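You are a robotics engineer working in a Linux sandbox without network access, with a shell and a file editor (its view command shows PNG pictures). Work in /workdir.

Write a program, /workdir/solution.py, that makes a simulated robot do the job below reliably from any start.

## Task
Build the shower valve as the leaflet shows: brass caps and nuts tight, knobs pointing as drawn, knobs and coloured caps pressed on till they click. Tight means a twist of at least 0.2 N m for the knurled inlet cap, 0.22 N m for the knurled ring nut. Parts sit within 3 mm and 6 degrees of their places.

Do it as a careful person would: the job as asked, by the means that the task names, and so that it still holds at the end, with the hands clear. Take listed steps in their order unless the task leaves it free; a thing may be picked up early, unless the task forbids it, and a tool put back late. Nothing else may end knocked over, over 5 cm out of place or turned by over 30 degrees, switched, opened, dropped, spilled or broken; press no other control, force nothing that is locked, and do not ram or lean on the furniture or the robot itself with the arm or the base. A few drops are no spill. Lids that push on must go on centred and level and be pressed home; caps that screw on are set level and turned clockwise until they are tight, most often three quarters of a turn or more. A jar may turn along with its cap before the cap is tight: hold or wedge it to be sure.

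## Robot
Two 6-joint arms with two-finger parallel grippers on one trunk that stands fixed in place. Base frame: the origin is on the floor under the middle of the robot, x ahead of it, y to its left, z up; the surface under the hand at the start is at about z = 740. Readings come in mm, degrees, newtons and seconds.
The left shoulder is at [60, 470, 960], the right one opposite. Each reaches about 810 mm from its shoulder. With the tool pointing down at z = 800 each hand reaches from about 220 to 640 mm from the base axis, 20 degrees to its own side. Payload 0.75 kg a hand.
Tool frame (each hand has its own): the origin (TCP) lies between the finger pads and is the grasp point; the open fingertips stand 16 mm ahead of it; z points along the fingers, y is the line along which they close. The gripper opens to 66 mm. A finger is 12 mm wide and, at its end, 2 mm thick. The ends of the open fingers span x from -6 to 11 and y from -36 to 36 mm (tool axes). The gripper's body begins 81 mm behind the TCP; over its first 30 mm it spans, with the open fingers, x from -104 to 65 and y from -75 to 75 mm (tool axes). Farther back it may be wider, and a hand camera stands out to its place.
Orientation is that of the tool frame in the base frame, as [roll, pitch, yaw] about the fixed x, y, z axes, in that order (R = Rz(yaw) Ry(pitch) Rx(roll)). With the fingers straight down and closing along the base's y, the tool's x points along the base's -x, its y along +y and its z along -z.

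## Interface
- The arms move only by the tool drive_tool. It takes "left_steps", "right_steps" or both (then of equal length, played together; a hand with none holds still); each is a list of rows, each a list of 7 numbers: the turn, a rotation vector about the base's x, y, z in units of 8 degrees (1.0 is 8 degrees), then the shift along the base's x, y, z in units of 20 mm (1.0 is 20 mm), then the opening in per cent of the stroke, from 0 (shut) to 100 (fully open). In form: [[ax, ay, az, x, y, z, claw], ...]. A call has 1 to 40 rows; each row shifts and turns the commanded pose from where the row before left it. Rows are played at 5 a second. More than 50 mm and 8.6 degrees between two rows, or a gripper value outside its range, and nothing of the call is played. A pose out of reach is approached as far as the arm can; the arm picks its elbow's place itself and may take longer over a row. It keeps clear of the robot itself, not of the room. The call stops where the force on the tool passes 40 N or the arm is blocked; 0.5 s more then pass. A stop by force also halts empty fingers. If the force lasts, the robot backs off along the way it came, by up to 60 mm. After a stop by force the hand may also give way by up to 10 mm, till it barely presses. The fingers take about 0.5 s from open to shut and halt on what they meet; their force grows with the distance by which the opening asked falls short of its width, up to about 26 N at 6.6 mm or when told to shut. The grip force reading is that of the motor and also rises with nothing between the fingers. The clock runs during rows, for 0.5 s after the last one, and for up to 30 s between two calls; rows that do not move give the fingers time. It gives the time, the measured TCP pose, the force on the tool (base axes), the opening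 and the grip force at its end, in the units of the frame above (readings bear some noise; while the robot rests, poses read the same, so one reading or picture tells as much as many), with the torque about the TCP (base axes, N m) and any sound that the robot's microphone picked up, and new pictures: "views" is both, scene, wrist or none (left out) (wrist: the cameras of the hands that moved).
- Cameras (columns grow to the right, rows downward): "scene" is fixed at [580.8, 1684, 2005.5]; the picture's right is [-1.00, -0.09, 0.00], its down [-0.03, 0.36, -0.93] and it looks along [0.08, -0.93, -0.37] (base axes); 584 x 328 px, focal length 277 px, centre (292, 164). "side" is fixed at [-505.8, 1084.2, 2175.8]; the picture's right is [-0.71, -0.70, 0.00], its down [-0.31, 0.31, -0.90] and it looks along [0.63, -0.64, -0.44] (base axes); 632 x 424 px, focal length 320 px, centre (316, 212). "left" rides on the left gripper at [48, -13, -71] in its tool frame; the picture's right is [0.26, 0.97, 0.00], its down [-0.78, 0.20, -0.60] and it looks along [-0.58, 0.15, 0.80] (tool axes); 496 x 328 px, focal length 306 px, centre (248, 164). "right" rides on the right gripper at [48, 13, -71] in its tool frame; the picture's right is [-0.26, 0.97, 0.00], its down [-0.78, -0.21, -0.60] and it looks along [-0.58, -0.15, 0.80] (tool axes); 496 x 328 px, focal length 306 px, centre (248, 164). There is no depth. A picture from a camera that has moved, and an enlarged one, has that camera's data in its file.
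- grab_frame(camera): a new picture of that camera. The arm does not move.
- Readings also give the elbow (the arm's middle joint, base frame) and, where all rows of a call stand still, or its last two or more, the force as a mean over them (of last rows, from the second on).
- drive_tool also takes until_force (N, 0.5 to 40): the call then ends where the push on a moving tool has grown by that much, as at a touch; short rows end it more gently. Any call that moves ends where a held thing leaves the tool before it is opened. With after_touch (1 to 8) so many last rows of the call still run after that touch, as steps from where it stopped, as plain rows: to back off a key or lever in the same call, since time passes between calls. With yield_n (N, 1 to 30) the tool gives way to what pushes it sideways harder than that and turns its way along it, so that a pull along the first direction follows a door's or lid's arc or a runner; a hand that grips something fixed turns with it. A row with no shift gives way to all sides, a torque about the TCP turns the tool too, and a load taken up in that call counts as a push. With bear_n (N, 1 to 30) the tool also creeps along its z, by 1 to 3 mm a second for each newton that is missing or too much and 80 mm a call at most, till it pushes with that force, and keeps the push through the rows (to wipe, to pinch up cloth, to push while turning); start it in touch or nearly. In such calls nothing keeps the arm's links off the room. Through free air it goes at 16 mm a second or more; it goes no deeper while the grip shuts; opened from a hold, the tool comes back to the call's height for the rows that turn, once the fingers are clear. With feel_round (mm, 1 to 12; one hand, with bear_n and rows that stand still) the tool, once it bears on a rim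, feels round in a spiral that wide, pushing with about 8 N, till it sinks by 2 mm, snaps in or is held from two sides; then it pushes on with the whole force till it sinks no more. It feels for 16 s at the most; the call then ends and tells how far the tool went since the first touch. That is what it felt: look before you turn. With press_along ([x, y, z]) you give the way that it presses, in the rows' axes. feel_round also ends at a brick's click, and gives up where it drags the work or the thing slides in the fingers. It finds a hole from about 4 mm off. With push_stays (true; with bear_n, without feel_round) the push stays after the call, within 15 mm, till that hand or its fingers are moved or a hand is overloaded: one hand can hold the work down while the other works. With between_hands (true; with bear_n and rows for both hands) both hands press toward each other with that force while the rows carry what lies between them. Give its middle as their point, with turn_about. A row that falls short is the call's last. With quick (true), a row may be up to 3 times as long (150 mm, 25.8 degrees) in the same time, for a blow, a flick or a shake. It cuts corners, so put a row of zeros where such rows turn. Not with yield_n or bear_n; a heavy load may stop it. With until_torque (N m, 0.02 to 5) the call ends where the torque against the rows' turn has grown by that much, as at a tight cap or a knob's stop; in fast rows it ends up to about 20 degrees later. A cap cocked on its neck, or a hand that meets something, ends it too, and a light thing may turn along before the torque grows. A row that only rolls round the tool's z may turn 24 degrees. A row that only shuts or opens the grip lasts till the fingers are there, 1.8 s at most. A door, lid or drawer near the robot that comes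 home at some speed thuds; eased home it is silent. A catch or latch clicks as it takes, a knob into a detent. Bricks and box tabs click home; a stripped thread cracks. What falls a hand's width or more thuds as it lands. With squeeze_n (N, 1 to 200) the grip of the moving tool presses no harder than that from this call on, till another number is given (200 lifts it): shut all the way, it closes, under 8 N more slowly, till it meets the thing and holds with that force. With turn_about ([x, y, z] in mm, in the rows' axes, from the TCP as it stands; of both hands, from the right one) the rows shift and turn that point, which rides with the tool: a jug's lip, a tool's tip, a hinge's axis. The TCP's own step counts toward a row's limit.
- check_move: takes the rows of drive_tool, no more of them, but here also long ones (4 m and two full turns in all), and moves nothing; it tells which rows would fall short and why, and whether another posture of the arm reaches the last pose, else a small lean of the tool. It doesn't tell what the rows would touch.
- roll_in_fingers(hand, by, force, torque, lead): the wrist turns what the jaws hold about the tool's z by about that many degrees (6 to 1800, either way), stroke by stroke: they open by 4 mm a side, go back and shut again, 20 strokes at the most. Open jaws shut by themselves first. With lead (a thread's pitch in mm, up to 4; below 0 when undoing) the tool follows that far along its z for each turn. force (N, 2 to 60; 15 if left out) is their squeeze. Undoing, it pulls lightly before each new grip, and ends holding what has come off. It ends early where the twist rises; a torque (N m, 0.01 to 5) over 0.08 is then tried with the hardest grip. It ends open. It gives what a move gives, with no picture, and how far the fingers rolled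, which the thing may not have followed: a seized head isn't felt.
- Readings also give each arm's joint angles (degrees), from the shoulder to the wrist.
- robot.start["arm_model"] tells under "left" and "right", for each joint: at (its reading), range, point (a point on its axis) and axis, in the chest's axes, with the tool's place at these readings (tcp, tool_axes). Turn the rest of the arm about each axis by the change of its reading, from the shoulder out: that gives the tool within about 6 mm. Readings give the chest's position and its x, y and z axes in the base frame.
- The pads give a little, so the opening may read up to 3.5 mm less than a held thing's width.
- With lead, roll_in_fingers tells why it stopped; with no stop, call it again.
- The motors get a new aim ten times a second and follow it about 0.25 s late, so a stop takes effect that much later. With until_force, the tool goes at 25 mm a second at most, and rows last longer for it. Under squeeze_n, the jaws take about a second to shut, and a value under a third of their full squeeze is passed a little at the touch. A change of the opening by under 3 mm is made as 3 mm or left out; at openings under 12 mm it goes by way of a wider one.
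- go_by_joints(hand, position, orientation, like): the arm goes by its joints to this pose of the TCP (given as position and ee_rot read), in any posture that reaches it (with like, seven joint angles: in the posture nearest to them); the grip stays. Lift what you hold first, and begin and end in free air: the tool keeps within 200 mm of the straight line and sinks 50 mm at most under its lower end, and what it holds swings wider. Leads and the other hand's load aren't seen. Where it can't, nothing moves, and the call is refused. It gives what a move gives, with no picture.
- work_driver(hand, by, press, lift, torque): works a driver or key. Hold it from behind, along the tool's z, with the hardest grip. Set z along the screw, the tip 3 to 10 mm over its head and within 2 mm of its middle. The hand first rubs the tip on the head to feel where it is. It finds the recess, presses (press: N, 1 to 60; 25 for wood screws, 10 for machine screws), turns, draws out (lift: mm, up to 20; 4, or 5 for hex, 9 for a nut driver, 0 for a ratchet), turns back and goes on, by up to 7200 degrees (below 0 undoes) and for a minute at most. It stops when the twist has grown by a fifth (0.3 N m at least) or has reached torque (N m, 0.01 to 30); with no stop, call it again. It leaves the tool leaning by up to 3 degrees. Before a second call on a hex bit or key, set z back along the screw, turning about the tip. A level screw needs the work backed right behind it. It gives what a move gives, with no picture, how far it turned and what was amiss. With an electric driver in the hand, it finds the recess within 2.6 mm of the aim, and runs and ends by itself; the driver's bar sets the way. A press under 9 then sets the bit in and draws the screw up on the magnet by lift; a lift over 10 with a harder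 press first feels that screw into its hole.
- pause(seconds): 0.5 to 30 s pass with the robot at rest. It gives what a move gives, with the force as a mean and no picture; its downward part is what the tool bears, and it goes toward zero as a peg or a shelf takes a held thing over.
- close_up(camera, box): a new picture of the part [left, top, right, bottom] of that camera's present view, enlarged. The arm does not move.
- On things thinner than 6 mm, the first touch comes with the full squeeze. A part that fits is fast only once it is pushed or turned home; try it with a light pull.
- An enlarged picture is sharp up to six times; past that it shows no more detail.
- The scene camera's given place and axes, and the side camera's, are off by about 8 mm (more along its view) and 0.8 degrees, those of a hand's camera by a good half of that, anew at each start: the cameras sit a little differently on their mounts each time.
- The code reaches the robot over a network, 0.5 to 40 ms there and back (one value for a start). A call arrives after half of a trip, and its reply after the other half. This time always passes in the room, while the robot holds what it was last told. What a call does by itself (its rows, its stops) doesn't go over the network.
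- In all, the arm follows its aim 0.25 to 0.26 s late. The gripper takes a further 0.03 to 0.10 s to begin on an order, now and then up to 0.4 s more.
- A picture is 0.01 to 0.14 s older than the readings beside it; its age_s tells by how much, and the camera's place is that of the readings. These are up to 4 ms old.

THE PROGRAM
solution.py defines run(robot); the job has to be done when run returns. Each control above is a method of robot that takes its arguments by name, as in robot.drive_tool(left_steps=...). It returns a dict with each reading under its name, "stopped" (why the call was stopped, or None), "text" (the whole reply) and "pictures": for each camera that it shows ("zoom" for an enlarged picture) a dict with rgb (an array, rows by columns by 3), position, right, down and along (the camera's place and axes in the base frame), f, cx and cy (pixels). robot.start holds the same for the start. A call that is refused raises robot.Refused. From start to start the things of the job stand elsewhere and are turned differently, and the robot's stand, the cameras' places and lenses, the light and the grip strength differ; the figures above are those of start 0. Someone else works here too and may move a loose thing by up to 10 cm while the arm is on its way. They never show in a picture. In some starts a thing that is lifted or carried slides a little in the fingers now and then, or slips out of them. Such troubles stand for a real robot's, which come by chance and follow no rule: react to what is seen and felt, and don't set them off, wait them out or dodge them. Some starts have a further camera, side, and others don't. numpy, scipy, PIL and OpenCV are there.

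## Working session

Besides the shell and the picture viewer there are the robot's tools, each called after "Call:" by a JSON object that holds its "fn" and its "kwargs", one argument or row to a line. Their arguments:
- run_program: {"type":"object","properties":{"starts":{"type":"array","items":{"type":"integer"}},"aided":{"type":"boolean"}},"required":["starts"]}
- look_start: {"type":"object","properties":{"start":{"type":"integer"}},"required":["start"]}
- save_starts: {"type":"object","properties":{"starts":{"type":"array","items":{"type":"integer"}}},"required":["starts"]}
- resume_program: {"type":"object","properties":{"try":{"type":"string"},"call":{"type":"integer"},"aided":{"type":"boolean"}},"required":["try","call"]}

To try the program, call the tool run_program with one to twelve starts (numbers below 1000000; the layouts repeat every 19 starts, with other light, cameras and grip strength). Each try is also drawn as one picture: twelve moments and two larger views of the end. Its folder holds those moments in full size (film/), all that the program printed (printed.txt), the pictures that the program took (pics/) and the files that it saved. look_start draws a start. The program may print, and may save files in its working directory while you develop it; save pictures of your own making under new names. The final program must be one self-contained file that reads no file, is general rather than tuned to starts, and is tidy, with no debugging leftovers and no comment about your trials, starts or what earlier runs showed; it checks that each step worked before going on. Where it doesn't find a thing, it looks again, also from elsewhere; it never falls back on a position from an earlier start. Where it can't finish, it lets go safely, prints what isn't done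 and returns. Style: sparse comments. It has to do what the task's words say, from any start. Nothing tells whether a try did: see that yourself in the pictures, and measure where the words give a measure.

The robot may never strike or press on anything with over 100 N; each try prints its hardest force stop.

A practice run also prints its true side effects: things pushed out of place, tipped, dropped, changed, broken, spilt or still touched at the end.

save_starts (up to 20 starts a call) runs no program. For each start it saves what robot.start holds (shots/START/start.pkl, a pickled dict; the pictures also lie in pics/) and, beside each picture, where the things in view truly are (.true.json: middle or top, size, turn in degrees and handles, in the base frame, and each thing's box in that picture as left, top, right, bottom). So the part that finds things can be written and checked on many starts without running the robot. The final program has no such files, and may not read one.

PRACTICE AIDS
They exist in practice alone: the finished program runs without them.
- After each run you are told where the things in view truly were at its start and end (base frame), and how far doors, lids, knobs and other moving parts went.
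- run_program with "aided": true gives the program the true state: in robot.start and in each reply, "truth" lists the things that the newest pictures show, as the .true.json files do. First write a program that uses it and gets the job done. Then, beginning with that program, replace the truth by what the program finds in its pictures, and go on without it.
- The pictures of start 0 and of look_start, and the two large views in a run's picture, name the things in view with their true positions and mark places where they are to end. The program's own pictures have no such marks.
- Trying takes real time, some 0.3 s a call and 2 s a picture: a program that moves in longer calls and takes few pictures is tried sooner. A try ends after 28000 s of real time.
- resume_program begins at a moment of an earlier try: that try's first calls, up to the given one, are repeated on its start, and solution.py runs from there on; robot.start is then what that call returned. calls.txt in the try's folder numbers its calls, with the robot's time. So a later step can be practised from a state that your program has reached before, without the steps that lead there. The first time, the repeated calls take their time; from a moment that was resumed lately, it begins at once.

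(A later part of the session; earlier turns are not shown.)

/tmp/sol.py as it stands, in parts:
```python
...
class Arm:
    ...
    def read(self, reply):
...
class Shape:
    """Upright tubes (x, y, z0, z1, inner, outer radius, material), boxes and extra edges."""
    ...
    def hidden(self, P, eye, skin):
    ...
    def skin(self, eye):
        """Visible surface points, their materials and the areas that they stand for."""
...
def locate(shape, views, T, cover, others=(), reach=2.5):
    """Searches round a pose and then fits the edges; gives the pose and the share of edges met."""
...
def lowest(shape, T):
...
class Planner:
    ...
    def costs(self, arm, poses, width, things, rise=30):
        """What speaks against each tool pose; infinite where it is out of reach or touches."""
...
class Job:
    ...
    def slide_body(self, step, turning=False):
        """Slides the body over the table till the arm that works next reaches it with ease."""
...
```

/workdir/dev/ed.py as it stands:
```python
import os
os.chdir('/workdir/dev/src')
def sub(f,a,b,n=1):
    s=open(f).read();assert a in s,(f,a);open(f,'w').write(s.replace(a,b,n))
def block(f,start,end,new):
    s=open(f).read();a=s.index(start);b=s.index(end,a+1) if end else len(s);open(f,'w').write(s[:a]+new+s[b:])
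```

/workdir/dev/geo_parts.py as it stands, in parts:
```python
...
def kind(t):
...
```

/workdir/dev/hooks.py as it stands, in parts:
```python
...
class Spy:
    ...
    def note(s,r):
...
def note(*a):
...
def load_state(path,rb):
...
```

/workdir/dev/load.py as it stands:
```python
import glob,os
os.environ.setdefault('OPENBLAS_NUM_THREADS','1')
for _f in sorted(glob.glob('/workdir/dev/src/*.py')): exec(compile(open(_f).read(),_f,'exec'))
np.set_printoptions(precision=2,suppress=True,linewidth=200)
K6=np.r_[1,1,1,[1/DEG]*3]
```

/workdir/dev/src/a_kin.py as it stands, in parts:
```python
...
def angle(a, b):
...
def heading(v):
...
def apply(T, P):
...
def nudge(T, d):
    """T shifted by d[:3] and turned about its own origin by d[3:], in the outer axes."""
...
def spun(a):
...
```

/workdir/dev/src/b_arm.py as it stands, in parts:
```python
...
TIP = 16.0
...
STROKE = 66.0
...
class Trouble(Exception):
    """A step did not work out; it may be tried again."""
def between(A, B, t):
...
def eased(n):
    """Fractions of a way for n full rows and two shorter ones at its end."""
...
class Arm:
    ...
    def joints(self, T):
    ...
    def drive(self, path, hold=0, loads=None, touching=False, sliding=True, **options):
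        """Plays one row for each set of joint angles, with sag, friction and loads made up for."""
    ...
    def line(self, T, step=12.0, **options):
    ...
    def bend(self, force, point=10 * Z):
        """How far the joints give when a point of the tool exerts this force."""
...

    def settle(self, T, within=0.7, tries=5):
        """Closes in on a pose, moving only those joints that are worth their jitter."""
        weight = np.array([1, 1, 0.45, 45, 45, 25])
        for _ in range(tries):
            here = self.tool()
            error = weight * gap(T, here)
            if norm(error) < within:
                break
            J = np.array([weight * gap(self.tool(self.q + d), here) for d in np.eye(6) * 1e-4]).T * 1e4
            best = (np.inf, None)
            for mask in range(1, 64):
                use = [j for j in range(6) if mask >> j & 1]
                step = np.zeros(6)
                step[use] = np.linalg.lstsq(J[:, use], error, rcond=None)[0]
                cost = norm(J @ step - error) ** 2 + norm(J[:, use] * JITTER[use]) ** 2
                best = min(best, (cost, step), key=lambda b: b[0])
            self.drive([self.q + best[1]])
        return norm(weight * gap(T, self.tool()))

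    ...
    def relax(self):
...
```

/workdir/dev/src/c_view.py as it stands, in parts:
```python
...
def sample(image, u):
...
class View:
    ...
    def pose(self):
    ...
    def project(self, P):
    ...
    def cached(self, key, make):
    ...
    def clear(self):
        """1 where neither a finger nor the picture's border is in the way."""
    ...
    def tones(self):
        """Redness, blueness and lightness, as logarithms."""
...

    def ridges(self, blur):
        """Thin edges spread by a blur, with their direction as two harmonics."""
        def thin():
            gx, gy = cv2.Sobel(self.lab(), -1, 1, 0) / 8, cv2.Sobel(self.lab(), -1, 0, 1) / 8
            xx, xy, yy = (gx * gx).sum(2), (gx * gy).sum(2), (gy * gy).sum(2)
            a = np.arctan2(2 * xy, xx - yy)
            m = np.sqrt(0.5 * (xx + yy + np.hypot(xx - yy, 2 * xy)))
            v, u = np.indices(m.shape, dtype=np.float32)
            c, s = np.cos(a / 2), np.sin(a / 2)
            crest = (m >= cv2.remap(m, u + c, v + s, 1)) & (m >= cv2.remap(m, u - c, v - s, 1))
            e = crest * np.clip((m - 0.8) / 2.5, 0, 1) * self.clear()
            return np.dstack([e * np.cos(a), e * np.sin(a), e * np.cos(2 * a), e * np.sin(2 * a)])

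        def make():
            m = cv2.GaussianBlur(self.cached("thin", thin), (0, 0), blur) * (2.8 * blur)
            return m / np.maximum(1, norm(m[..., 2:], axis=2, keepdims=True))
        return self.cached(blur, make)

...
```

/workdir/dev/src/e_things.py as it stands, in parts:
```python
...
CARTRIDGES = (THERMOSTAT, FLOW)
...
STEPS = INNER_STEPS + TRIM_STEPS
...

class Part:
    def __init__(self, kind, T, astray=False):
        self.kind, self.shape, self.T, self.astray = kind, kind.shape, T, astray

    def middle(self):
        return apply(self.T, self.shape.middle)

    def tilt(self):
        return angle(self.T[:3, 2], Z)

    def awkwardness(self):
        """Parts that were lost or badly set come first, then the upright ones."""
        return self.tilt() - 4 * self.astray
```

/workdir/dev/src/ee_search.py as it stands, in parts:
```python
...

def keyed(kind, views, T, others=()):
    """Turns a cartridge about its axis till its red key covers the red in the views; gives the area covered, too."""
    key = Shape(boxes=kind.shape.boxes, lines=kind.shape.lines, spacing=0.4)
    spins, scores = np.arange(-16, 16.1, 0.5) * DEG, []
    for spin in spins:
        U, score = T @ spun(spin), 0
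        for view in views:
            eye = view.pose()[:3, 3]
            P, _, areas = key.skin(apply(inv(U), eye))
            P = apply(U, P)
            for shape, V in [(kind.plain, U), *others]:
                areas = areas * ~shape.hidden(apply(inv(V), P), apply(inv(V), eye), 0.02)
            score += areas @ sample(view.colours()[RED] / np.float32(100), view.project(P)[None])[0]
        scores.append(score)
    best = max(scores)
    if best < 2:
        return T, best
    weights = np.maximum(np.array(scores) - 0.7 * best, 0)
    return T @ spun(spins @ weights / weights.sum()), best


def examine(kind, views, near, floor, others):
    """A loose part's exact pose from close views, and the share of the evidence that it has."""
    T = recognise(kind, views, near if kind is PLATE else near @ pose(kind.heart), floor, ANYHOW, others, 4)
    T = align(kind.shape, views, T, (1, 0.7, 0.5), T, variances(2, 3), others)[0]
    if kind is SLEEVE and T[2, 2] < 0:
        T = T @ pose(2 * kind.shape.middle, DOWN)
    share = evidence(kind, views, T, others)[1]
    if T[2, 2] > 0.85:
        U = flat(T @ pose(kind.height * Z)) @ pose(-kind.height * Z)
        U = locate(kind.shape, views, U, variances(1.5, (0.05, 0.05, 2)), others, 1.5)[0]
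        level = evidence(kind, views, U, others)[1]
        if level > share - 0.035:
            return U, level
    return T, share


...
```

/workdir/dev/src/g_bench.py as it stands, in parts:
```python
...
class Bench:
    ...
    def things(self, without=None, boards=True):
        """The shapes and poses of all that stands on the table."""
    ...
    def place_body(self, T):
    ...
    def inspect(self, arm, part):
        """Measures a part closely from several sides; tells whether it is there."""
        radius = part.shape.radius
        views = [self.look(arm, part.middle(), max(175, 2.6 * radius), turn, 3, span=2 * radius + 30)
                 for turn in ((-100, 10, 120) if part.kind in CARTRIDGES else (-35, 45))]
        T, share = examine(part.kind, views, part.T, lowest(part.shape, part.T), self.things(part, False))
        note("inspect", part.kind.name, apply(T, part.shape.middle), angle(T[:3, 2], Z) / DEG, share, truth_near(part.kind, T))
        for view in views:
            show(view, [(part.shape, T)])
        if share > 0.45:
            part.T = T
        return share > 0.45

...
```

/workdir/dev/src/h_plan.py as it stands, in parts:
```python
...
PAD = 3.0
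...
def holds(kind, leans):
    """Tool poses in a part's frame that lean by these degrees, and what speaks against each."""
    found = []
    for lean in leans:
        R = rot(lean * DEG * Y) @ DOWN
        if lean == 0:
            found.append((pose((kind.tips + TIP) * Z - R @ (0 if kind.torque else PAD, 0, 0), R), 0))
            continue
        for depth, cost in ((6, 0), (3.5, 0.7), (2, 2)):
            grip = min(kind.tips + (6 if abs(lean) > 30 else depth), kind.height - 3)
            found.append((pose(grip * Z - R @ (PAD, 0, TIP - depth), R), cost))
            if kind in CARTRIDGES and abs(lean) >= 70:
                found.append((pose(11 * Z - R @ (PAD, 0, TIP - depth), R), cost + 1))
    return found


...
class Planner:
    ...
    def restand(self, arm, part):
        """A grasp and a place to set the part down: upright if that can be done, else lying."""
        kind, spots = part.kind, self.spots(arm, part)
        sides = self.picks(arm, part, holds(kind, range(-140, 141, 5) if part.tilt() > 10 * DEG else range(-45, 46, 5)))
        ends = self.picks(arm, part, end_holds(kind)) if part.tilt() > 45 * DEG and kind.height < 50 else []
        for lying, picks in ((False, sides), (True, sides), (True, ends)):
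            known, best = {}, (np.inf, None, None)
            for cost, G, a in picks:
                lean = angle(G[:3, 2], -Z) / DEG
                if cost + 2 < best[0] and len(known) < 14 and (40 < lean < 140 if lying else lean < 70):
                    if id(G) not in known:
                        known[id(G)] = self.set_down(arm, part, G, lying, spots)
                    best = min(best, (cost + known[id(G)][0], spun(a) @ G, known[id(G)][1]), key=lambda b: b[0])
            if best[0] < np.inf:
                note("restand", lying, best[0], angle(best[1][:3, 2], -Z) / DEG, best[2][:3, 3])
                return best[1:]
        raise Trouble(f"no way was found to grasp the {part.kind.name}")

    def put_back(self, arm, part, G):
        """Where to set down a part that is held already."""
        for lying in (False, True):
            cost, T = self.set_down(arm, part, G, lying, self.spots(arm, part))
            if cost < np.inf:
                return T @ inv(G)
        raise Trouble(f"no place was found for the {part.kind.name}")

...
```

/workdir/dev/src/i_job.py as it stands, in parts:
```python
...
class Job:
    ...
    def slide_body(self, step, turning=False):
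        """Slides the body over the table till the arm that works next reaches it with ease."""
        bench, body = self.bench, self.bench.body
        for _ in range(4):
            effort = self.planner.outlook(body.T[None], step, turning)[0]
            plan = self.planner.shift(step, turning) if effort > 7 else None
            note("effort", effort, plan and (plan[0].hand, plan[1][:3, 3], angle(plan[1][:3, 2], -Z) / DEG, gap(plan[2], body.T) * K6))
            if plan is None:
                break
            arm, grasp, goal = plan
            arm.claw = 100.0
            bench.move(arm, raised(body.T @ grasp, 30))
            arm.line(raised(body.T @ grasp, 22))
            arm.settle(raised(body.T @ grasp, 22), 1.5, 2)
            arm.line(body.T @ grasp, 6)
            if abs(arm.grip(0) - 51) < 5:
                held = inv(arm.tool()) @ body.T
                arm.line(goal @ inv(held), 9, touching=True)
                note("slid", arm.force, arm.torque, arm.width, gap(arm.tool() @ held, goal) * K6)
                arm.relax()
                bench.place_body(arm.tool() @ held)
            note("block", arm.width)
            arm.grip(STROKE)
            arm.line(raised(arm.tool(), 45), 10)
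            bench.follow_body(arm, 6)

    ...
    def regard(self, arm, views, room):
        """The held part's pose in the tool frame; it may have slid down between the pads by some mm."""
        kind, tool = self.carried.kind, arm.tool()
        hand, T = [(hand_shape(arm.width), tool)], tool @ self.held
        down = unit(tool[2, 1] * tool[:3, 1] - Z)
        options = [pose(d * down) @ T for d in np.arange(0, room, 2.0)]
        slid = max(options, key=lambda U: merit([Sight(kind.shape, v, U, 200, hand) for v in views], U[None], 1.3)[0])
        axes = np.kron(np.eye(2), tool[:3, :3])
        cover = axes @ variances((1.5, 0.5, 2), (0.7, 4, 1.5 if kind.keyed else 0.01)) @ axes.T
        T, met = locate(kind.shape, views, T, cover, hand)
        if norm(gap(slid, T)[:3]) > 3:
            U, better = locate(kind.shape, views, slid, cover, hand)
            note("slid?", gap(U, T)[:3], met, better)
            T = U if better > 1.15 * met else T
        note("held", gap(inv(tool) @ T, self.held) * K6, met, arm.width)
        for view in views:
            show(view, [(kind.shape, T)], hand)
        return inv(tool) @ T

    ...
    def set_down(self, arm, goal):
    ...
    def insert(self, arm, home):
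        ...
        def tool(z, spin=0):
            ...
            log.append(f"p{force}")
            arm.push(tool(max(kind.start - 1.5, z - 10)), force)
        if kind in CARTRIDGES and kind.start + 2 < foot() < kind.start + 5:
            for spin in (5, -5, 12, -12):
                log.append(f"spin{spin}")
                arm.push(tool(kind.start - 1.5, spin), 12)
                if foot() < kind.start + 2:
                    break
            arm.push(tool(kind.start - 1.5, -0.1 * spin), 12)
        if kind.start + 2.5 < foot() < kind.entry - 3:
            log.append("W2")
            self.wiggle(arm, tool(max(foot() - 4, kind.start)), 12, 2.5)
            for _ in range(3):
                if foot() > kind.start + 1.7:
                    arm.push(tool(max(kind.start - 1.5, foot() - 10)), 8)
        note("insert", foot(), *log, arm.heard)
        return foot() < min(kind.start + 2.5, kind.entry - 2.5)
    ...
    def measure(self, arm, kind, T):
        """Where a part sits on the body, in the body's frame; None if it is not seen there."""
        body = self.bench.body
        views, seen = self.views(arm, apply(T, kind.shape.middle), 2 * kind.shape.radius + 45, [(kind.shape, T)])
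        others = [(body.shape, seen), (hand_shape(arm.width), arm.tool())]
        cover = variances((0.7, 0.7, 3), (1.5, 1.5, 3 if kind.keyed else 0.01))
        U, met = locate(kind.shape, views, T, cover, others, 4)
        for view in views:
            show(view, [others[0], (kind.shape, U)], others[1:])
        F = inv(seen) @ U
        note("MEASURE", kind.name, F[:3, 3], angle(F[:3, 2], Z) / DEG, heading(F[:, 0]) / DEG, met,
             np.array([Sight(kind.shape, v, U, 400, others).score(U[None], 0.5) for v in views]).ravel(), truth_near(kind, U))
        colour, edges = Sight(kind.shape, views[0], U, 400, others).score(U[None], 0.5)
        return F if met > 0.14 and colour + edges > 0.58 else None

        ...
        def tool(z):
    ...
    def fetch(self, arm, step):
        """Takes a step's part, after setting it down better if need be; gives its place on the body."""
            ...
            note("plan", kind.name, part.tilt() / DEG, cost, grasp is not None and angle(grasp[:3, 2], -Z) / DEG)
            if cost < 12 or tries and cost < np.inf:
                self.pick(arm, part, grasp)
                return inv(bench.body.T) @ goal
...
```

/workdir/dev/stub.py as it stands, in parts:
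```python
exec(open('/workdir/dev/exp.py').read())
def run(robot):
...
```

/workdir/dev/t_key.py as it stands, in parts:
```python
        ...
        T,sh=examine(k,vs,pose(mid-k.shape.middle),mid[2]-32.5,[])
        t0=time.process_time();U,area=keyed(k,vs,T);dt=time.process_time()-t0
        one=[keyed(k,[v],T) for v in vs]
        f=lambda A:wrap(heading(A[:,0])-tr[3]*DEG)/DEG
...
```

```bash
cd /workdir/dev; export OPENBLAS_NUM_THREADS=1; cat > /tmp/e1.py <<'EOF'
exec(open('/workdir/dev/ed.py').read())
s=open('ee_search.py').read()
a=s.index('def keyed(');b=s.index('def examine(')
s=s[:a]+'''def find_key(kind, views, T, others=(), reach=12):
    """Turns a cartridge about its axis till its key covers the red in the views; also gives the red area."""
    key = Shape(boxes=kind.shape.boxes, lines=kind.shape.lines, spacing=0.4)

    def red_area(U):
        total = 0
        for view in views:
            eye = view.pose()[:3, 3]
            P, _, areas = key.skin(apply(inv(U), eye))
            P = apply(U, P)
            for shape, V in [(kind.plain, U), *others]:
                areas = areas * ~shape.hidden(apply(inv(V), P), apply(inv(V), eye), 0.02)
            total += areas @ sample(view.redness(), view.project(P)[None])[0]
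        return total

    if reach > 12:
        T = max((T @ spun(a * DEG) for a in range(-reach, reach, 6)), key=red_area)
    spins = np.arange(-12, 12.1, 0.5) * DEG
    areas = np.array([red_area(T @ spun(a)) for a in spins])
    if areas.max() < 3:
        return T, 0
    return T @ spun(np.average(spins, weights=np.maximum(areas - 0.75 * areas.max(), 0))), areas.max()


'''+s[b:]
open('ee_search.py','w').write(s)
sub('c_view.py','''    def ridges(self, blur):''','''    def redness(self):
        """Above zero where a pixel is red or pink."""
        def make():
            a, b, _ = np.float32(self.tones() - self.arm.cast).transpose(2, 0, 1)
            return np.clip((a + 1.5 * np.minimum(b + 0.22, 0) - 0.3) / 0.35, -0.5, 1) * self.clear()
        return self.cached("redness", make)

    def ridges(self, blur):''')
EOF
python /tmp/e1.py; sed -i 's/U,area=keyed(k,vs,T)/U,area=find_key(k,vs,T,(),180)/;s/keyed(k,\[v\],T)/find_key(k,[v],U)/' t_key.py; python t_key.py 033 026 2>&1 | sed 's/np.float64//g'
```

```text
033_start103 ther old   0.3 new  -0.1 area 35 [((0.8), 5), ((-0.3), 29)] 0.18s
033_start104 ther old  -0.3 new  -0.1 area 38 [((0.2), 5), ((-0.1), 32)] 0.19s
033_start104 ther old   0.6 new   0.5 area 51 [((0.9), 17), ((0.7), 30), ((-2.3), 3)] 0.19s
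033_start104 flow old   0.2 new   0.2 area 54 [((0.4), 17), ((0.1), 36)] 0.19s
033_start105 ther old   0.1 new   0.7 area 52 [((1.4), 32), ((-0.3), 19)] 0.19s
033_start106 ther old   0.6 new   0.0 area 44 [((-1.4), 15), ((0.7), 29)] 0.18s
033_start106 flow old  -0.2 new   0.1 area 57 [((-0.4), 28), ((0.6), 28)] 0.19s
033_start107 ther old  32.7 new   0.9 area 43 [((-0.8), 14), ((1.6), 29)] 0.19s
033_start107 flow old   0.5 new   0.9 area 51 [((1.3), 27), ((0.4), 23)] 0.20s
033_start108 flow old   1.4 new   1.8 area 45 [((1.1), 6), ((2.1), 37)] 0.21s
033_start109 ther old   0.7 new   0.8 area 53 [((1.8), 19), ((0.3), 33)] 0.19s
033_start110 ther old  -0.2 new  -0.2 area 37 [((0.8), 14), ((-0.8), 23)] 0.19s
033_start110 flow old  -0.9 new  -0.9 area 54 [((-0.9), 24), ((-0.9), 29)] 0.20s
026_start101 ther old   1.0 new  -0.2 area 43 [((-1.8), 20), ((1.0), 24)] 0.19s
/026_start95 ther old  -1.2 new  -1.0 area 46 [((-0.4), 22), ((-1.7), 23)] 0.19s
/026_start95 flow old  -1.2 new  -0.5 area 51 [((0.7), 5), ((-1.2), 34), ((0.7), 11)] 0.20s
/026_start96 ther old  -7.7 new  -0.4 area 49 [((0.3), 16), ((-0.7), 32)] 0.20s
/026_start96 flow old  -0.4 new  -0.8 area 59 [((-0.7), 10), ((-0.3), 36), ((-2.8), 13)] 0.21s
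/026_start97 ther old  -0.1 new  -0.7 area 40 [((-1.8), 23), ((0.6), 17)] 0.20s
/026_start97 flow old  -0.3 new  -0.1 area 52 [((0.5), 27), ((-0.8), 24)] 0.21s
/026_start97 flow old  -0.3 new   0.2 area 57 [((0.9), 31), ((-0.7), 25)] 0.21s
/026_start98 ther old   0.5 new   0.7 area 43 [((1.5), 17), ((0.5), 25)] 0.19s
/026_start98 flow old   0.8 new   1.0 area 53 [((1.7), 20), ((0.6), 31)] 0.21s
/026_start99 ther old  -0.3 new  -0.3 area 56 [((0.9), 22), ((-1.1), 34)] 0.19s
/026_start99 flow old   0.7 new   1.0 area 57 [((0.4), 17), ((1.4), 39)] 0.22s
```

```bash
cd /workdir/dev; export OPENBLAS_NUM_THREADS=1; cat > /tmp/e1.py <<'EOF'
exec(open('/workdir/dev/ed.py').read())
sub('ee_search.py','''def find_key(kind, views, T, others=(), reach=12):
    """Turns a cartridge about its axis till its key covers the red in the views; also gives the red area."""
''','''def find_key(kind, views, T, others, known=0):
    """Turns a cartridge about its axis till its key covers the red in the views; also gives the red area.

    known: the weight of the present turn, as such an area."""
''')
sub('ee_search.py','''    if reach > 12:
        T = max((T @ spun(a * DEG) for a in range(-reach, reach, 6)), key=red_area)
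''','''    if not known:
        T = max((T @ spun(a * DEG) for a in range(0, 360, 6)), key=red_area)
''')
sub('ee_search.py','''    if areas.max() < 3:
        return T, 0
    return T @ spun(np.average(spins, weights=np.maximum(areas - 0.75 * areas.max(), 0))), areas.max()
''','''    area = areas.max()
    if area < 3:
        return T, 0
    return T @ spun(np.average(spins, weights=np.maximum(areas - 0.75 * area, 0)) * area / (area + known)), area
''')
sub('g_bench.py','''        T, share = examine(part.kind, views, part.T, lowest(part.shape, part.T), self.things(part, False))
''','''        others = self.things(part, False)
        T, share = examine(part.kind, views, part.T, lowest(part.shape, part.T), others)
        if part.kind in CARTRIDGES:
            T, area = find_key(part.kind, views, T, others)
            part.key_hidden = area < 8
            note("key", area, heading(T[:, 0]) / DEG)
''')
sub('e_things.py','''        self.kind, self.shape, self.T, self.astray = kind, kind.shape, T, astray
''','''        self.kind, self.shape, self.T = kind, kind.shape, T
        self.astray, self.key_hidden = astray, False
''')
sub('i_job.py','''            if cost < 12 or tries and cost < np.inf:
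''','''            if cost < (np.inf if tries else 12) and not (part.key_hidden and tries < 3):
''')
sub('i_job.py','''            T = U if better > 1.15 * met else T
''','''            T = U if better > 1.15 * met else T
        if kind in CARTRIDGES:
            T = find_key(kind, views, T, hand, 30)[0]
''')
sub('i_job.py','''        U, met = locate(kind.shape, views, T, cover, others, 4)
''','''        U, met = locate(kind.shape, views, T, cover, others, 4)
        if kind in CARTRIDGES:
            U, area = find_key(kind, views, U, others, 4)
            note("key", area)
''')
sub('i_job.py','tool(kind.start - 1.5, -0.1 * spin)','tool(kind.start - 1.5, 0.2 * spin)')
sub('h_plan.py','''            found.append((pose(grip * Z - R @ (PAD, 0, TIP - depth), R), cost))
''','''            if kind in CARTRIDGES:
                grip = kind.tips + depth * max(-R[2, 2], 0) + 7.5 * abs(R[0, 2])
            found.append((pose(grip * Z - R @ (PAD, 0, TIP - depth), R), cost))
''')
block('h_plan.py','''        for lying, picks in ((False, sides)''','''    def put_back(''','''        best = (np.inf, None, None)
        for detour, picks in ((0, sides), (20, sides), (24, ends)):
            known = {}
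            for cost, G, a in picks:
                lean = angle(G[:3, 2], -Z) / DEG
                if cost + detour + 2 < best[0] and len(known) < 14 and (40 < lean < 140 if detour else lean < 70):
                    if id(G) not in known:
                        known[id(G)] = self.set_down(arm, part, G, detour > 0, spots)
                    more, T = known[id(G)]
                    best = min(best, (cost + detour + more, spun(a) @ G, T), key=lambda b: b[0])
        if best[0] == np.inf:
            raise Trouble(f"no way was found to grasp the {kind.name}")
        note("restand", best[0], angle(best[1][:3, 2], -Z) / DEG, best[2][:3, 3])
        return best[1:]

''')
sub('b_arm.py','''    def settle(self, T,''','''    def drag(self, T, friction=11, lift=7):
        """Slides a heavy thing over the table, taking some of its weight; in a turn it twists between the pads."""
        here = self.tool()
        d = gap(T, here)
        way = norm([*d[:2], 70 * d[5]])
        load = self.bend(np.r_[friction * d[:2] / way, lift])
        T = nudge(T, np.r_[np.zeros(5), 70 * d[5] / way * 17 * DEG])
        shares = eased(int(max(norm(d[:2]) / 9, norm(gap(T, here)[3:]) / (5 * DEG))) + 2)
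        self.drive([self.q] + [self.joints(between(here, T, t)) for t in shares], touching=True,
                   loads=[self.bend(lift * Z)] + [load] * len(shares))

    def settle(self, T,''')
sub('i_job.py','''                arm.line(goal @ inv(held), 9, touching=True)
                note("slid", arm.force, arm.torque, arm.width, gap(arm.tool() @ held, goal) * K6)
                arm.relax()
                bench.place_body(arm.tool() @ held)
''','''                arm.drag(goal @ inv(held))
                note("slid", arm.force, arm.torque, arm.width, gap(arm.tool() @ held, goal) * K6)
                arm.relax()
                bench.place_body(arm.tool() @ held if arm.reply["stopped"] else goal)
''')
EOF
cat ed.py; python /tmp/e1.py; grep -n "def put_back" -B3 -A3 src/h_plan.py; ls /tmp/det*.pkl | wc -l; (python t_plan.py 0 1 2 3 4 5 6 7 8 9 > /tmp/p1.txt 2>&1 &  python t_plan.py 10 11 12 13 14 15 16 17 18 > /tmp/p2.txt 2>&1; wait); cat /tmp/p1.txt /tmp/p2.txt
```

```text
import os
os.chdir('/workdir/dev/src')
def sub(f,a,b,n=1):
    s=open(f).read();assert a in s,(f,a);open(f,'w').write(s.replace(a,b,n))
def block(f,start,end,new):
    s=open(f).read();a=s.index(start);b=s.index(end,a+1) if end else len(s);open(f,'w').write(s[:a]+new+s[b:])
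175-        note("restand", best[0], angle(best[1][:3, 2], -Z) / DEG, best[2][:3, 3])
176-        return best[1:]
177-
178:    def put_back(self, arm, part, G):
179-        """Where to set down a part that is held already."""
180-        for lying in (False, True):
181-            cost, T = self.set_down(arm, part, G, lying, self.spots(arm, part))
19
0 0s 3:t56>0(L50) 9s 11s
1 0s 3s 4s 9s 11s
2 0s 3:t88>90(L85) 3:t90>0(L50) 9s 10s
3 0s 8:c7 9s 15:c9 7s
4 0s 9s 9s
5 0s 1:t92>90(L100) 1:t90>0(L50) 3s 3:t78>0(L45) 9s 11s
6 0s 1:t91>0(L50) 3:t80>0(L50) 5:t107>90(L100) 5:t90>0(L55) 9s 13s
7 0s 1s 1:t89>90(L90) 1:t90>0(L55) 3:t74>0(L50) 3s 4s 10s 13s
8 0s 1:t88>90(L95) 1:t90>0(L55) 3:t87>90(L105) 3:t90>0(L50) 5:c7 9s 15s
9 0s 9s 10s 8s
10 0s 3:t99>90(L90) 3:t90>0(L50) 5:t107>0(L55) 9s 9s
11 0s 0s 1s 1s 2s 3s 3:t87>0(L60) 3s 4:EFFORT9 4:t81>0(L50) 6:EFFORT9 8:EFFORT9 21s
12 0s 1s 2s 3s 9s 9s
13 0s 4:c9 9s 6s
14 0s 5:c8 9s 10s
15 0s 1s 1s 9s 15:t88>90(L100) 15:t90>0(L50) 12s
16 0s 1:t91>90(L95) 1:t90>0(L55) 9s 9s
17 0s 9s 13s 12s
18 0s 1s 2s 3s 9s 9s
```

```bash
cd /workdir/dev; cat > /tmp/e1.py <<'EOF'
exec(open('/workdir/dev/ed.py').read())
sub('e_things.py','''class Part:
    def __init__(self, kind, T, astray=False):
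        self.kind, self.shape, self.T = kind, kind.shape, T
        self.astray, self.key_hidden = astray, False
''','''class Part:
    key_hidden = False

    def __init__(self, kind, T, astray=False):
        self.kind, self.shape, self.T, self.astray = kind, kind.shape, T, astray
''')
EOF
python /tmp/e1.py; cat > ../solution.py <<'EOF'
exec(open('/workdir/dev/exp.py').read())
def run(robot):
    import glob
    robot=RB[0]=Spy(robot)
    y=robot.start['right_position']
    for s in (107,106):
        job=load_state(f'/workdir/runs/033_start{s}/state_cal.pkl',robot) if s==int(open('/tmp/which').read()) else None
        if job:break
    b=job.bench
    for step,turning in ((STEPS[0],False),(STEPS[1],False),(STEPS[2],True),(STEPS[3],False),(STEPS[9],False),(STEPS[0],False)):
        note('STEP',STEPS.index(step),turning);job.slide_body(step,turning)
EOF
echo 107 > /tmp/which
```

```text
(no output)
```

Call:
{"fn": "resume_program", "kwargs": {
  "try": "033_start107",
  "call": 66,
  "aided": true
}}

```text
start 107: the program ran to its end; ended at 132 s after 10 calls; force stops 0; side effects: none; picture: runs/034_start107/film.png
truly, at the start (base frame, mm): shower valve body middle [371.0, -149.0, 770.0], turned -179.0 degrees; check valve insert middle [473.0, 146.0, 760.0], turned 99.0 degrees; chrome sleeve middle [267.0, -311.0, 770.0], turned -82.0 degrees; check valve insert middle [375.0, 213.0, 760.0], turned 78.0 degrees; chrome sleeve middle [267.0, -504.0, 770.0], turned -49.0 degrees; thermostat cartridge middle [500.0, 310.0, 780.0], turned 53.0 degrees; flow cartridge middle [247.0, 135.0, 780.0], turned -70.0 degrees; stop ring middle [470.0, 226.0, 753.0], turned -80.0 degrees; cover plate middle [463.0, -398.0, 760.0], turned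 -85.0 degrees; knurled inlet cap middle [324.0, 349.0, 760.0], turned 52.0 degrees; knurled inlet cap middle [510.0, 256.0, 760.0], turned 180.0 degrees; knurled ring nut middle [392.0, 317.0, 756.0], turned 78.0 degrees; knurled ring nut middle [322.0, 132.0, 756.0], turned 99.0 degrees; temperature knob middle [293.0, -387.0, 764.0], turned -6.0 degrees; lever knob middle [398.0, -484.0, 764.0], turned 13.0 degrees; valve parts board middle [380.0, 225.0, 744.0], turned -90.0 degrees
truly, at the end (base frame, mm): shower valve body middle [285.0, 12.0, 770.0], turned -153.0 degrees; check valve insert middle [471.0, 158.0, 760.0], turned 98.0 degrees; chrome sleeve middle [267.0, -311.0, 770.0], turned -82.0 degrees; check valve insert middle [374.0, 226.0, 760.0], turned 77.0 degrees; chrome sleeve middle [267.0, -504.0, 770.0], turned -49.0 degrees; thermostat cartridge middle [501.0, 321.0, 780.0], turned 53.0 degrees; flow cartridge middle [246.0, 149.0, 780.0], turned -70.0 degrees; stop ring middle [469.0, 237.0, 753.0], turned -81.0 degrees; cover plate middle [463.0, -398.0, 760.0], turned -85.0 degrees; knurled inlet cap middle [325.0, 363.0, 760.0], turned 52.0 degrees; knurled inlet cap middle [510.0, 266.0, 760.0], turned 179.0 degrees; knurled ring nut middle [393.0, 329.0, 756.0], turned 78.0 degrees; knurled ring nut middle [321.0, 146.0, 756.0], turned 98.0 degrees; lever knob middle [398.0, -484.0, 764.0], turned 13.0 degrees; valve parts board middle [379.0, 238.0, 744.0], turned -91.0 degrees; blue plug middle [572.0, 383.0, 754.0], turned -90.0 degrees
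```

```bash
cd /workdir/dev; ./lg 034 "body|HEARD" 200; cat ../runs/034_start107/printed.txt | head; python - <<'EOF'
exec(open('/workdir/dev/load.py').read())
import pickle
R=pickle.load(open('/workdir/runs/033_start107/log.pkl','rb'))
print([ (b[:3,3].round(),round(heading(b[:,0])/DEG,1)) for b in R['boards']])
print([(t['name'],t['centre'],t['yaw']) for t in R['truth'] if 'board' in t['name']])
EOF
```

```text
66 STEP 0 False
66 effort 167.27 ('right', ([-3., 0., 32.]), (0.00), ([-48., 132., 0., 0., 0., 30.]))
71 slid [2.5 -19.2 -1.2] -0.5 54.8 [-49.42 24.82 -3.16 2.99 5.17 2.92]
72 block 54.6
76 follow [-40.61 28.05 -0.01 -0.07 -0.06 -3.45] 0.57
76 effort 3.25 None
76 STEP 1 False
76 effort 3.13 None
76 STEP 2 True
76 effort 2.83 None
76 STEP 3 False
76 effort 2.51 None
76 STEP 9 False
76 effort 6.7 None
76 STEP 0 False
76 effort 3.25 None
[(array([380., 225., 740.]), np.float64(-0.0)), (array([ 373., -404.,  740.]), np.float64(4.6))]
[('valve parts board', [380.0, 225.0, 744.0], -90.0), ('valve trim board', [373.0, -405.0, 748.0], -85.0), ('cable board', [665.0, -480.0, 744.0], -90.0)]
```

```bash
cd /workdir/dev; cat > /tmp/e1.py <<'EOF'
exec(open('/workdir/dev/ed.py').read())
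sub('b_arm.py','''        load = self.bend(np.r_[friction * d[:2] / way, lift])
''','''        load = self.bend(np.r_[friction * d[:2] / way, lift]) * (0.08, 1, 1, 0.08, 1, 0)
''')
EOF
python /tmp/e1.py; cat > ../solution.py <<'EOF'
exec(open('/workdir/dev/exp.py').read())
def run(robot):
    robot=RB[0]=Spy(robot)
    job=load_state(f'/workdir/runs/033_start{int(open("/tmp/which").read())}/state_cal.pkl',robot)
    b=job.bench;job.slide_body(STEPS[0])
    for h,d in ((1,(0,-20,0)),(1,(0,20,0)),(1,(60,0,-70)),(0,(-40,0,0)),(0,(0,-60,0)),(0,(0,0,40)),(0,(15,0,0)),(1,(0,0,-12)),(1,(-30,50,30))):
        arm=b.arms[h];T0=b.body.T.copy();goal=nudge(T0,np.r_[d[:2],0,0,0,d[2]*DEG])
        best=None
        for a in (0,np.pi):
            for lean in range(-30,31,5):
                R=rot(a*Z)@rot(lean*DEG*Y)@DOWN;G=pose((0,0,21)-R@(PAD,0,TIP-5),R)
                c=job.planner.costs(arm,[T0@G,between(T0,goal,.5)@G,goal@G],STROKE,b.things(b.body)).sum()
                if abs(arm.joints(T0@G)[5]-arm.joints(goal@G)[5])<2.5 and (best is None or c<best[0]):best=(c,G)
        if best[0]==np.inf:note('skip');continue
        plans=[(arm,best[1],goal)];job.planner.shift=lambda s,t:plans.pop() if plans else None;job.planner.outlook=lambda *a:[99]
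        job.slide_body(STEPS[0]);note('WANT',h,d,'GOT',gap(b.body.T,T0)*K6)
EOF
```

```text
(no output)
```

Call:
{"fn": "resume_program", "kwargs": {
  "try": "033_start107",
  "call": 66
}}

```text
start 107: the program ran to its end; ended at 273 s after 97 calls; force stops 0; side effects: none; picture: runs/035_start107/film.png
truly, at the start (base frame, mm): shower valve body middle [371.0, -149.0, 770.0], turned -179.0 degrees; check valve insert middle [473.0, 146.0, 760.0], turned 99.0 degrees; chrome sleeve middle [267.0, -311.0, 770.0], turned -82.0 degrees; check valve insert middle [375.0, 213.0, 760.0], turned 78.0 degrees; chrome sleeve middle [267.0, -504.0, 770.0], turned -49.0 degrees; thermostat cartridge middle [500.0, 310.0, 780.0], turned 53.0 degrees; flow cartridge middle [247.0, 135.0, 780.0], turned -70.0 degrees; stop ring middle [470.0, 226.0, 753.0], turned -80.0 degrees; cover plate middle [463.0, -398.0, 760.0], turned -85.0 degrees; knurled inlet cap middle [324.0, 349.0, 760.0], turned 52.0 degrees; knurled inlet cap middle [510.0, 256.0, 760.0], turned 180.0 degrees; knurled ring nut middle [392.0, 317.0, 756.0], turned 78.0 degrees; knurled ring nut middle [322.0, 132.0, 756.0], turned 99.0 degrees; temperature knob middle [293.0, -387.0, 764.0], turned -6.0 degrees; lever knob middle [398.0, -484.0, 764.0], turned 13.0 degrees; valve parts board middle [380.0, 225.0, 744.0], turned -90.0 degrees
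truly, at the end (base frame, mm): shower valve body middle [342.0, -24.0, 770.0], turned 167.0 degrees; check valve insert middle [473.0, 146.0, 760.0], turned 99.0 degrees; chrome sleeve middle [267.0, -311.0, 770.0], turned -82.0 degrees; check valve insert middle [375.0, 213.0, 760.0], turned 78.0 degrees; chrome sleeve middle [267.0, -504.0, 770.0], turned -49.0 degrees; thermostat cartridge middle [500.0, 310.0, 780.0], turned 53.0 degrees; stop ring middle [470.0, 226.0, 753.0], turned -80.0 degrees; cover plate middle [463.0, -398.0, 760.0], turned -85.0 degrees; knurled inlet cap middle [324.0, 349.0, 760.0], turned 52.0 degrees; knurled inlet cap middle [510.0, 256.0, 760.0], turned 180.0 degrees; knurled ring nut middle [392.0, 317.0, 756.0], turned 78.0 degrees; knurled ring nut middle [322.0, 132.0, 756.0], turned 99.0 degrees; temperature knob middle [293.0, -387.0, 764.0], turned -6.0 degrees; lever knob middle [398.0, -484.0, 764.0], turned 13.0 degrees; index cap middle [369.0, -297.0, 755.0], turned -40.0 degrees; index cap middle [382.0, -344.0, 755.0], turned -76.0 degrees
```

```bash
cd /workdir/dev; ./lg 035 "body|HEARD|block|effort 99" 200; cat ../runs/035_start107/printed.txt | head
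```

```text
66 effort 167.27 ('right', ([-3., 0., 32.]), (0.00), ([-48., 132., 0., 0., 0., 30.]))
71 slid [0.4 -11.3 -2.8] -0.23 52.8 [9.22 -3.52 -4.96 0.53 -0.52 2.93]
76 follow [8.59 -2.26 -0.92 0.2 -0.05 0.21] 0.57
76 effort 12.39 None
83 slid [4.5 13.6 -9.1] -0.04 52.0 [-7.43 -4.97 0.97 -1.9 1.28 -0.05]
88 follow [-3.82 -2.26 -0.79 0.22 -0.05 -0.06] 0.55
88 WANT 1 (0, -20, 0) GOT [-3.82 -22.26 0. 0. -0. -0.06]
94 slid [-4.5 -15.1 0.1] 0.06 52.0 [7.47 6.42 -0.04 1.86 -1.05 -0.09]
99 follow [1.81 2.84 -0.72 0.15 -0.07 -0.21] 0.56
99 WANT 1 (0, 20, 0) GOT [1.81 22.84 0. -0. 0. -0.21]
104 slid [-7.6 -6. 1.1] 1.22 66.0 [-3.63 5.59 1.56 0.06 -0.75 -8.28]
109 follow [-21.35 11.37 -0.15 -0.05 -0.02 18.72] 0.58
109 WANT 1 (60, 0, -70) GOT [38.65 11.37 0. 0. 0. -51.28]
115 slid [13.5 -5.9 -8.6] 0.12 52.0 [7.65 10.78 -0.09 1.26 0.33 1.38]
120 follow [12.72 8.23 0.56 -0.06 -0.01 1.75] 0.47
120 WANT 0 (-40, 0, 0) GOT [-27.28 8.23 0. 0. -0. 1.75]
125 slid [-1.3 13.1 -4.3] -0.18 52.0 [9.72 -7.14 -2.24 -1.9 -1.35 -0.58]
130 follow [0.67 -2.86 0.7 0.01 0.01 -0.77] 0.46
130 WANT 0 (0, -60, 0) GOT [0.67 -62.86 0. -0. -0. -0.77]
130 skip
135 slid [-12.8 9.8 0.5] 0.19 52.0 [-4.71 -7.18 -0.2 -0.73 -0.56 -0.39]
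140 follow [-6.04 -6.29 0.51 -0.06 -0.02 -0.32] 0.47
140 WANT 0 (15, 0, 0) GOT [8.96 -6.29 0. 0. 0. -0.32]
148 slid [5. 4.3 -5.5] 1.12 57.0 [2.64 0.26 1.34 -0.19 -0.61 -12.47]
153 follow [1.58 0.64 -0.12 -0.04 0.07 2.35] 0.63
153 WANT 1 (0, 0, -12) GOT [1.58 0.64 0. -0. -0. -9.65]
158 slid [1.8 -10.8 0.2] -0.62 59.2 [11.26 -2.72 -1.23 0.26 -0.36 5.38]
163 follow [21.03 -6.8 -0.25 -0.02 0.05 -12.98] 0.6
163 WANT 1 (-30, 50, 30) GOT [-8.97 43.2 0. -0. -0. 17.02]
```

```bash
cd /workdir/dev; cat > /tmp/b.py <<'EOF'
import pickle,glob,sys
for d in sorted(sum([glob.glob(f'/workdir/runs/{r}*') for r in sys.argv[1:]],[])):
    try:R=pickle.load(open(d+'/log.pkl','rb'))
    except:continue
    o=[]
    for n in ('parts board','trim board'):
        B=[(t['centre'][0],t['centre'][1],t['yaw']) for t in R['truth'] if n in t['name']]
        o.append(B if len(B)<3 else [B[0],B[-1]])
    print(d[-12:],o)
EOF
python /tmp/b.py 026 033; ./lg 033_start103 "body|HEARD|held" 170 | awk '$1>=66 && $1<=160' | head -22
```

```text
026_start100 [[(430.0, 275.0, -90.0)], [(418.0, -338.0, -85.0)]]
026_start101 [[(430.0, 383.0, -88.0)], [(431.0, -245.0, -89.0), (432.0, -245.0, -89.0)]]
026_start102 [[(430.0, 275.0, -90.0)], [(427.0, -364.0, -90.0)]]
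/026_start95 [[(480.0, 325.0, -90.0)], [(483.0, -285.0, -90.0)]]
/026_start96 [[(430.0, 275.0, -90.0)], [(413.0, -343.0, -90.0)]]
/026_start97 [[(420.0, 382.0, -91.0)], [(414.0, -238.0, -87.0)]]
/026_start98 [[(480.0, 325.0, -90.0)], [(468.0, -294.0, -95.0)]]
/026_start99 [[(410.0, 263.0, -89.0), (410.0, 264.0, -89.0)], [(430.0, -335.0, -90.0), (430.0, -332.0, -90.0)]]
033_start103 [[(480.0, 325.0, -90.0)], [(472.0, -243.0, -90.0)]]
033_start104 [[(371.0, 442.0, -92.0)], [(380.0, -185.0, -90.0), (381.0, -187.0, -90.0)]]
033_start105 [[], []]
033_start106 [[(480.0, 225.0, -90.0)], [(480.0, -385.0, -90.0)]]
033_start107 [[(380.0, 225.0, -90.0)], [(373.0, -405.0, -85.0)]]
033_start108 [[(380.0, 375.0, -90.0)], [(374.0, -245.0, -87.0)]]
033_start109 [[(430.0, 425.0, -90.0), (430.0, 425.0, -90.0)], [(430.0, -185.0, -90.0), (432.0, -189.0, -91.0)]]
033_start110 [[], []]
66 parts 16 [('flow cartridge', 73), ('inlet cap', 83), ('check valve', 78)]
66 effort 100.54 ('left', ([-0.05, 0. , 32.4]), (15.00), ([-120., -12., 0., 0., 0., 84.]))
74 STOP drive_tool stopped in row 14 (left hand): the arm was blocked; the commanded pose is now the measured one
74 slid [-6.9 1.8 4.7] -0.19 61.2 [35.97 10.4 4.14 2.26 1.16 -22.12]
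75 block 60.3
79 follow [21.51 12.25 -0.27 -0.01 -0.01 -18.42] 0.53
79 effort 19.39 ('left', ([-3.95, 0. , 31.7]), (5.00), ([-60., -24., 0., -0., 0., 42.]))
84 slid [12.9 0.6 0.] -0.96 65.8 [17.93 11.52 0.72 0.57 -2.01 -2.75]
85 block 64.7
89 follow [0.4 16.12 -0.75 0.03 0. 0.08] 0.08
91 follow [12.72 12.85 -0.55 0.13 -0.03 -25.55] 0.51
91 effort 10.19 None
95 inspect check valve [455.87 312.31 760.22] 0.0 0.72 [(457, 313, 760, 97, 0, 748.0)]
95 plan check valve 0.0 0.23 0.0
97 pre check valve [-0.59 -0.12 0.41 -0.32 1.1 0.] 0.47 0.77
102 grip 13.0 [-0.53 0.22 -0.74 -0.17 0.2 0.16] [1. 0.2 1.]
109 slid? [-0. -0.03 -0.07] 0.42 0.42
114 insert 33.6 [-2.2 0.3 41.9]F0/6 [-0.6 0.6 40.4]F0/5 [1.1 -0.2 38.7]F7/3 W [-0.7 -0.9 36.1]F4/2 p2 [0.8 -0.5 33.6]F8/10 
119 MEASURE check valve [-101.99 0.21 33.17] 0.48 105.2 0.41 [0.68 0.77 0.61 0.81] [(474, 140, 785, 71, 1, 773.0)]
131 press 2:32.5F10/2 8:29.7F14/1 13:26.5F21/1 18:26.5F23/3 22:26.2F29/4 
136 MEASURE check valve [-102.45 0.37 26.19] 1.85 105.2 0.4 [0.81 0.79 0.62 0.82] [(474, 140, 778, 71, 1, 766.0)]
136 DONE 0 check valve
```

```bash
cd /workdir/dev; ./lg 033_start103 "body|HEARD|held|pre|press|insert|grip|MEASURE|tighten|screw|STOP|slid|block" 170 | grep -B1 -A2 SEARCH | head -40; export OPENBLAS_NUM_THREADS=1; python sm.py 033_start103:140,241,489,774,836,1038 6 0.6
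```

```text
140 inspect check valve [599.69 205.61 744.18] 100.19 0.07 []
140 SEARCH check valve 0
154 inspect check valve [554.74 173.32 748.29] 90.72 0.66 [(558, 175, 747, 1, 90, 737.0)]
154 plan check valve 90.72 inf False
--
241 inspect inlet cap [406.81 296.67 757.38] 115.81 0.31 [(407, 297, 760, 152, 0, 748.0)]
241 SEARCH inlet cap 0
255 inspect inlet cap [405.36 296.51 761.34] 0.0 0.85 [(407, 297, 760, 152, 0, 748.0)]
255 plan inlet cap 0.0 0.01 0.0
--
489 inspect inlet cap [649.38 246.41 749.05] 88.72 -0.3 [(635, 226, 754, 88, 90, 735.0)]
489 SEARCH inlet cap 0
503 inspect inlet cap [633.54 223.58 755.43] 89.54 0.63 [(635, 226, 754, 88, 90, 735.0)]
503 plan inlet cap 89.54 inf False
--
774 inspect flow cartridge [536.05 509.09 752.78] 114.81 -0.04 []
774 SEARCH flow cartridge 0
790 inspect flow cartridge [537.56 510.79 759.39] 76.04 0.67 []
790 plan flow cartridge 76.04 7.72 20.0
--
836 inspect ring nut [538.36 317.91 765.58] 89.62 -0.13 [(533, 305, 756, -99, 0, 748.0)]
836 SEARCH ring nut 0
850 inspect ring nut [474.66 210.48 765.39] 90.02 -0.2 [(462, 202, 756, 177, 0, 748.0)]
850 SEARCH ring nut 1
864 inspect ring nut [460.19 200.84 755.87] 0.0 0.77 [(462, 202, 756, 177, 0, 748.0)]
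864 plan ring nut 0.0 0.51 0.0
--
1038 inspect stop ring [624.04 362.37 760.28] 69.82 0.03 []
1038 SEARCH stop ring 0
1052 inspect stop ring [612.56 325.59 754.85] 0.0 0.95 [(614, 328, 753, -174, 0, 748.0)]
1052 plan stop ring 0.0 0.9 0.0
```

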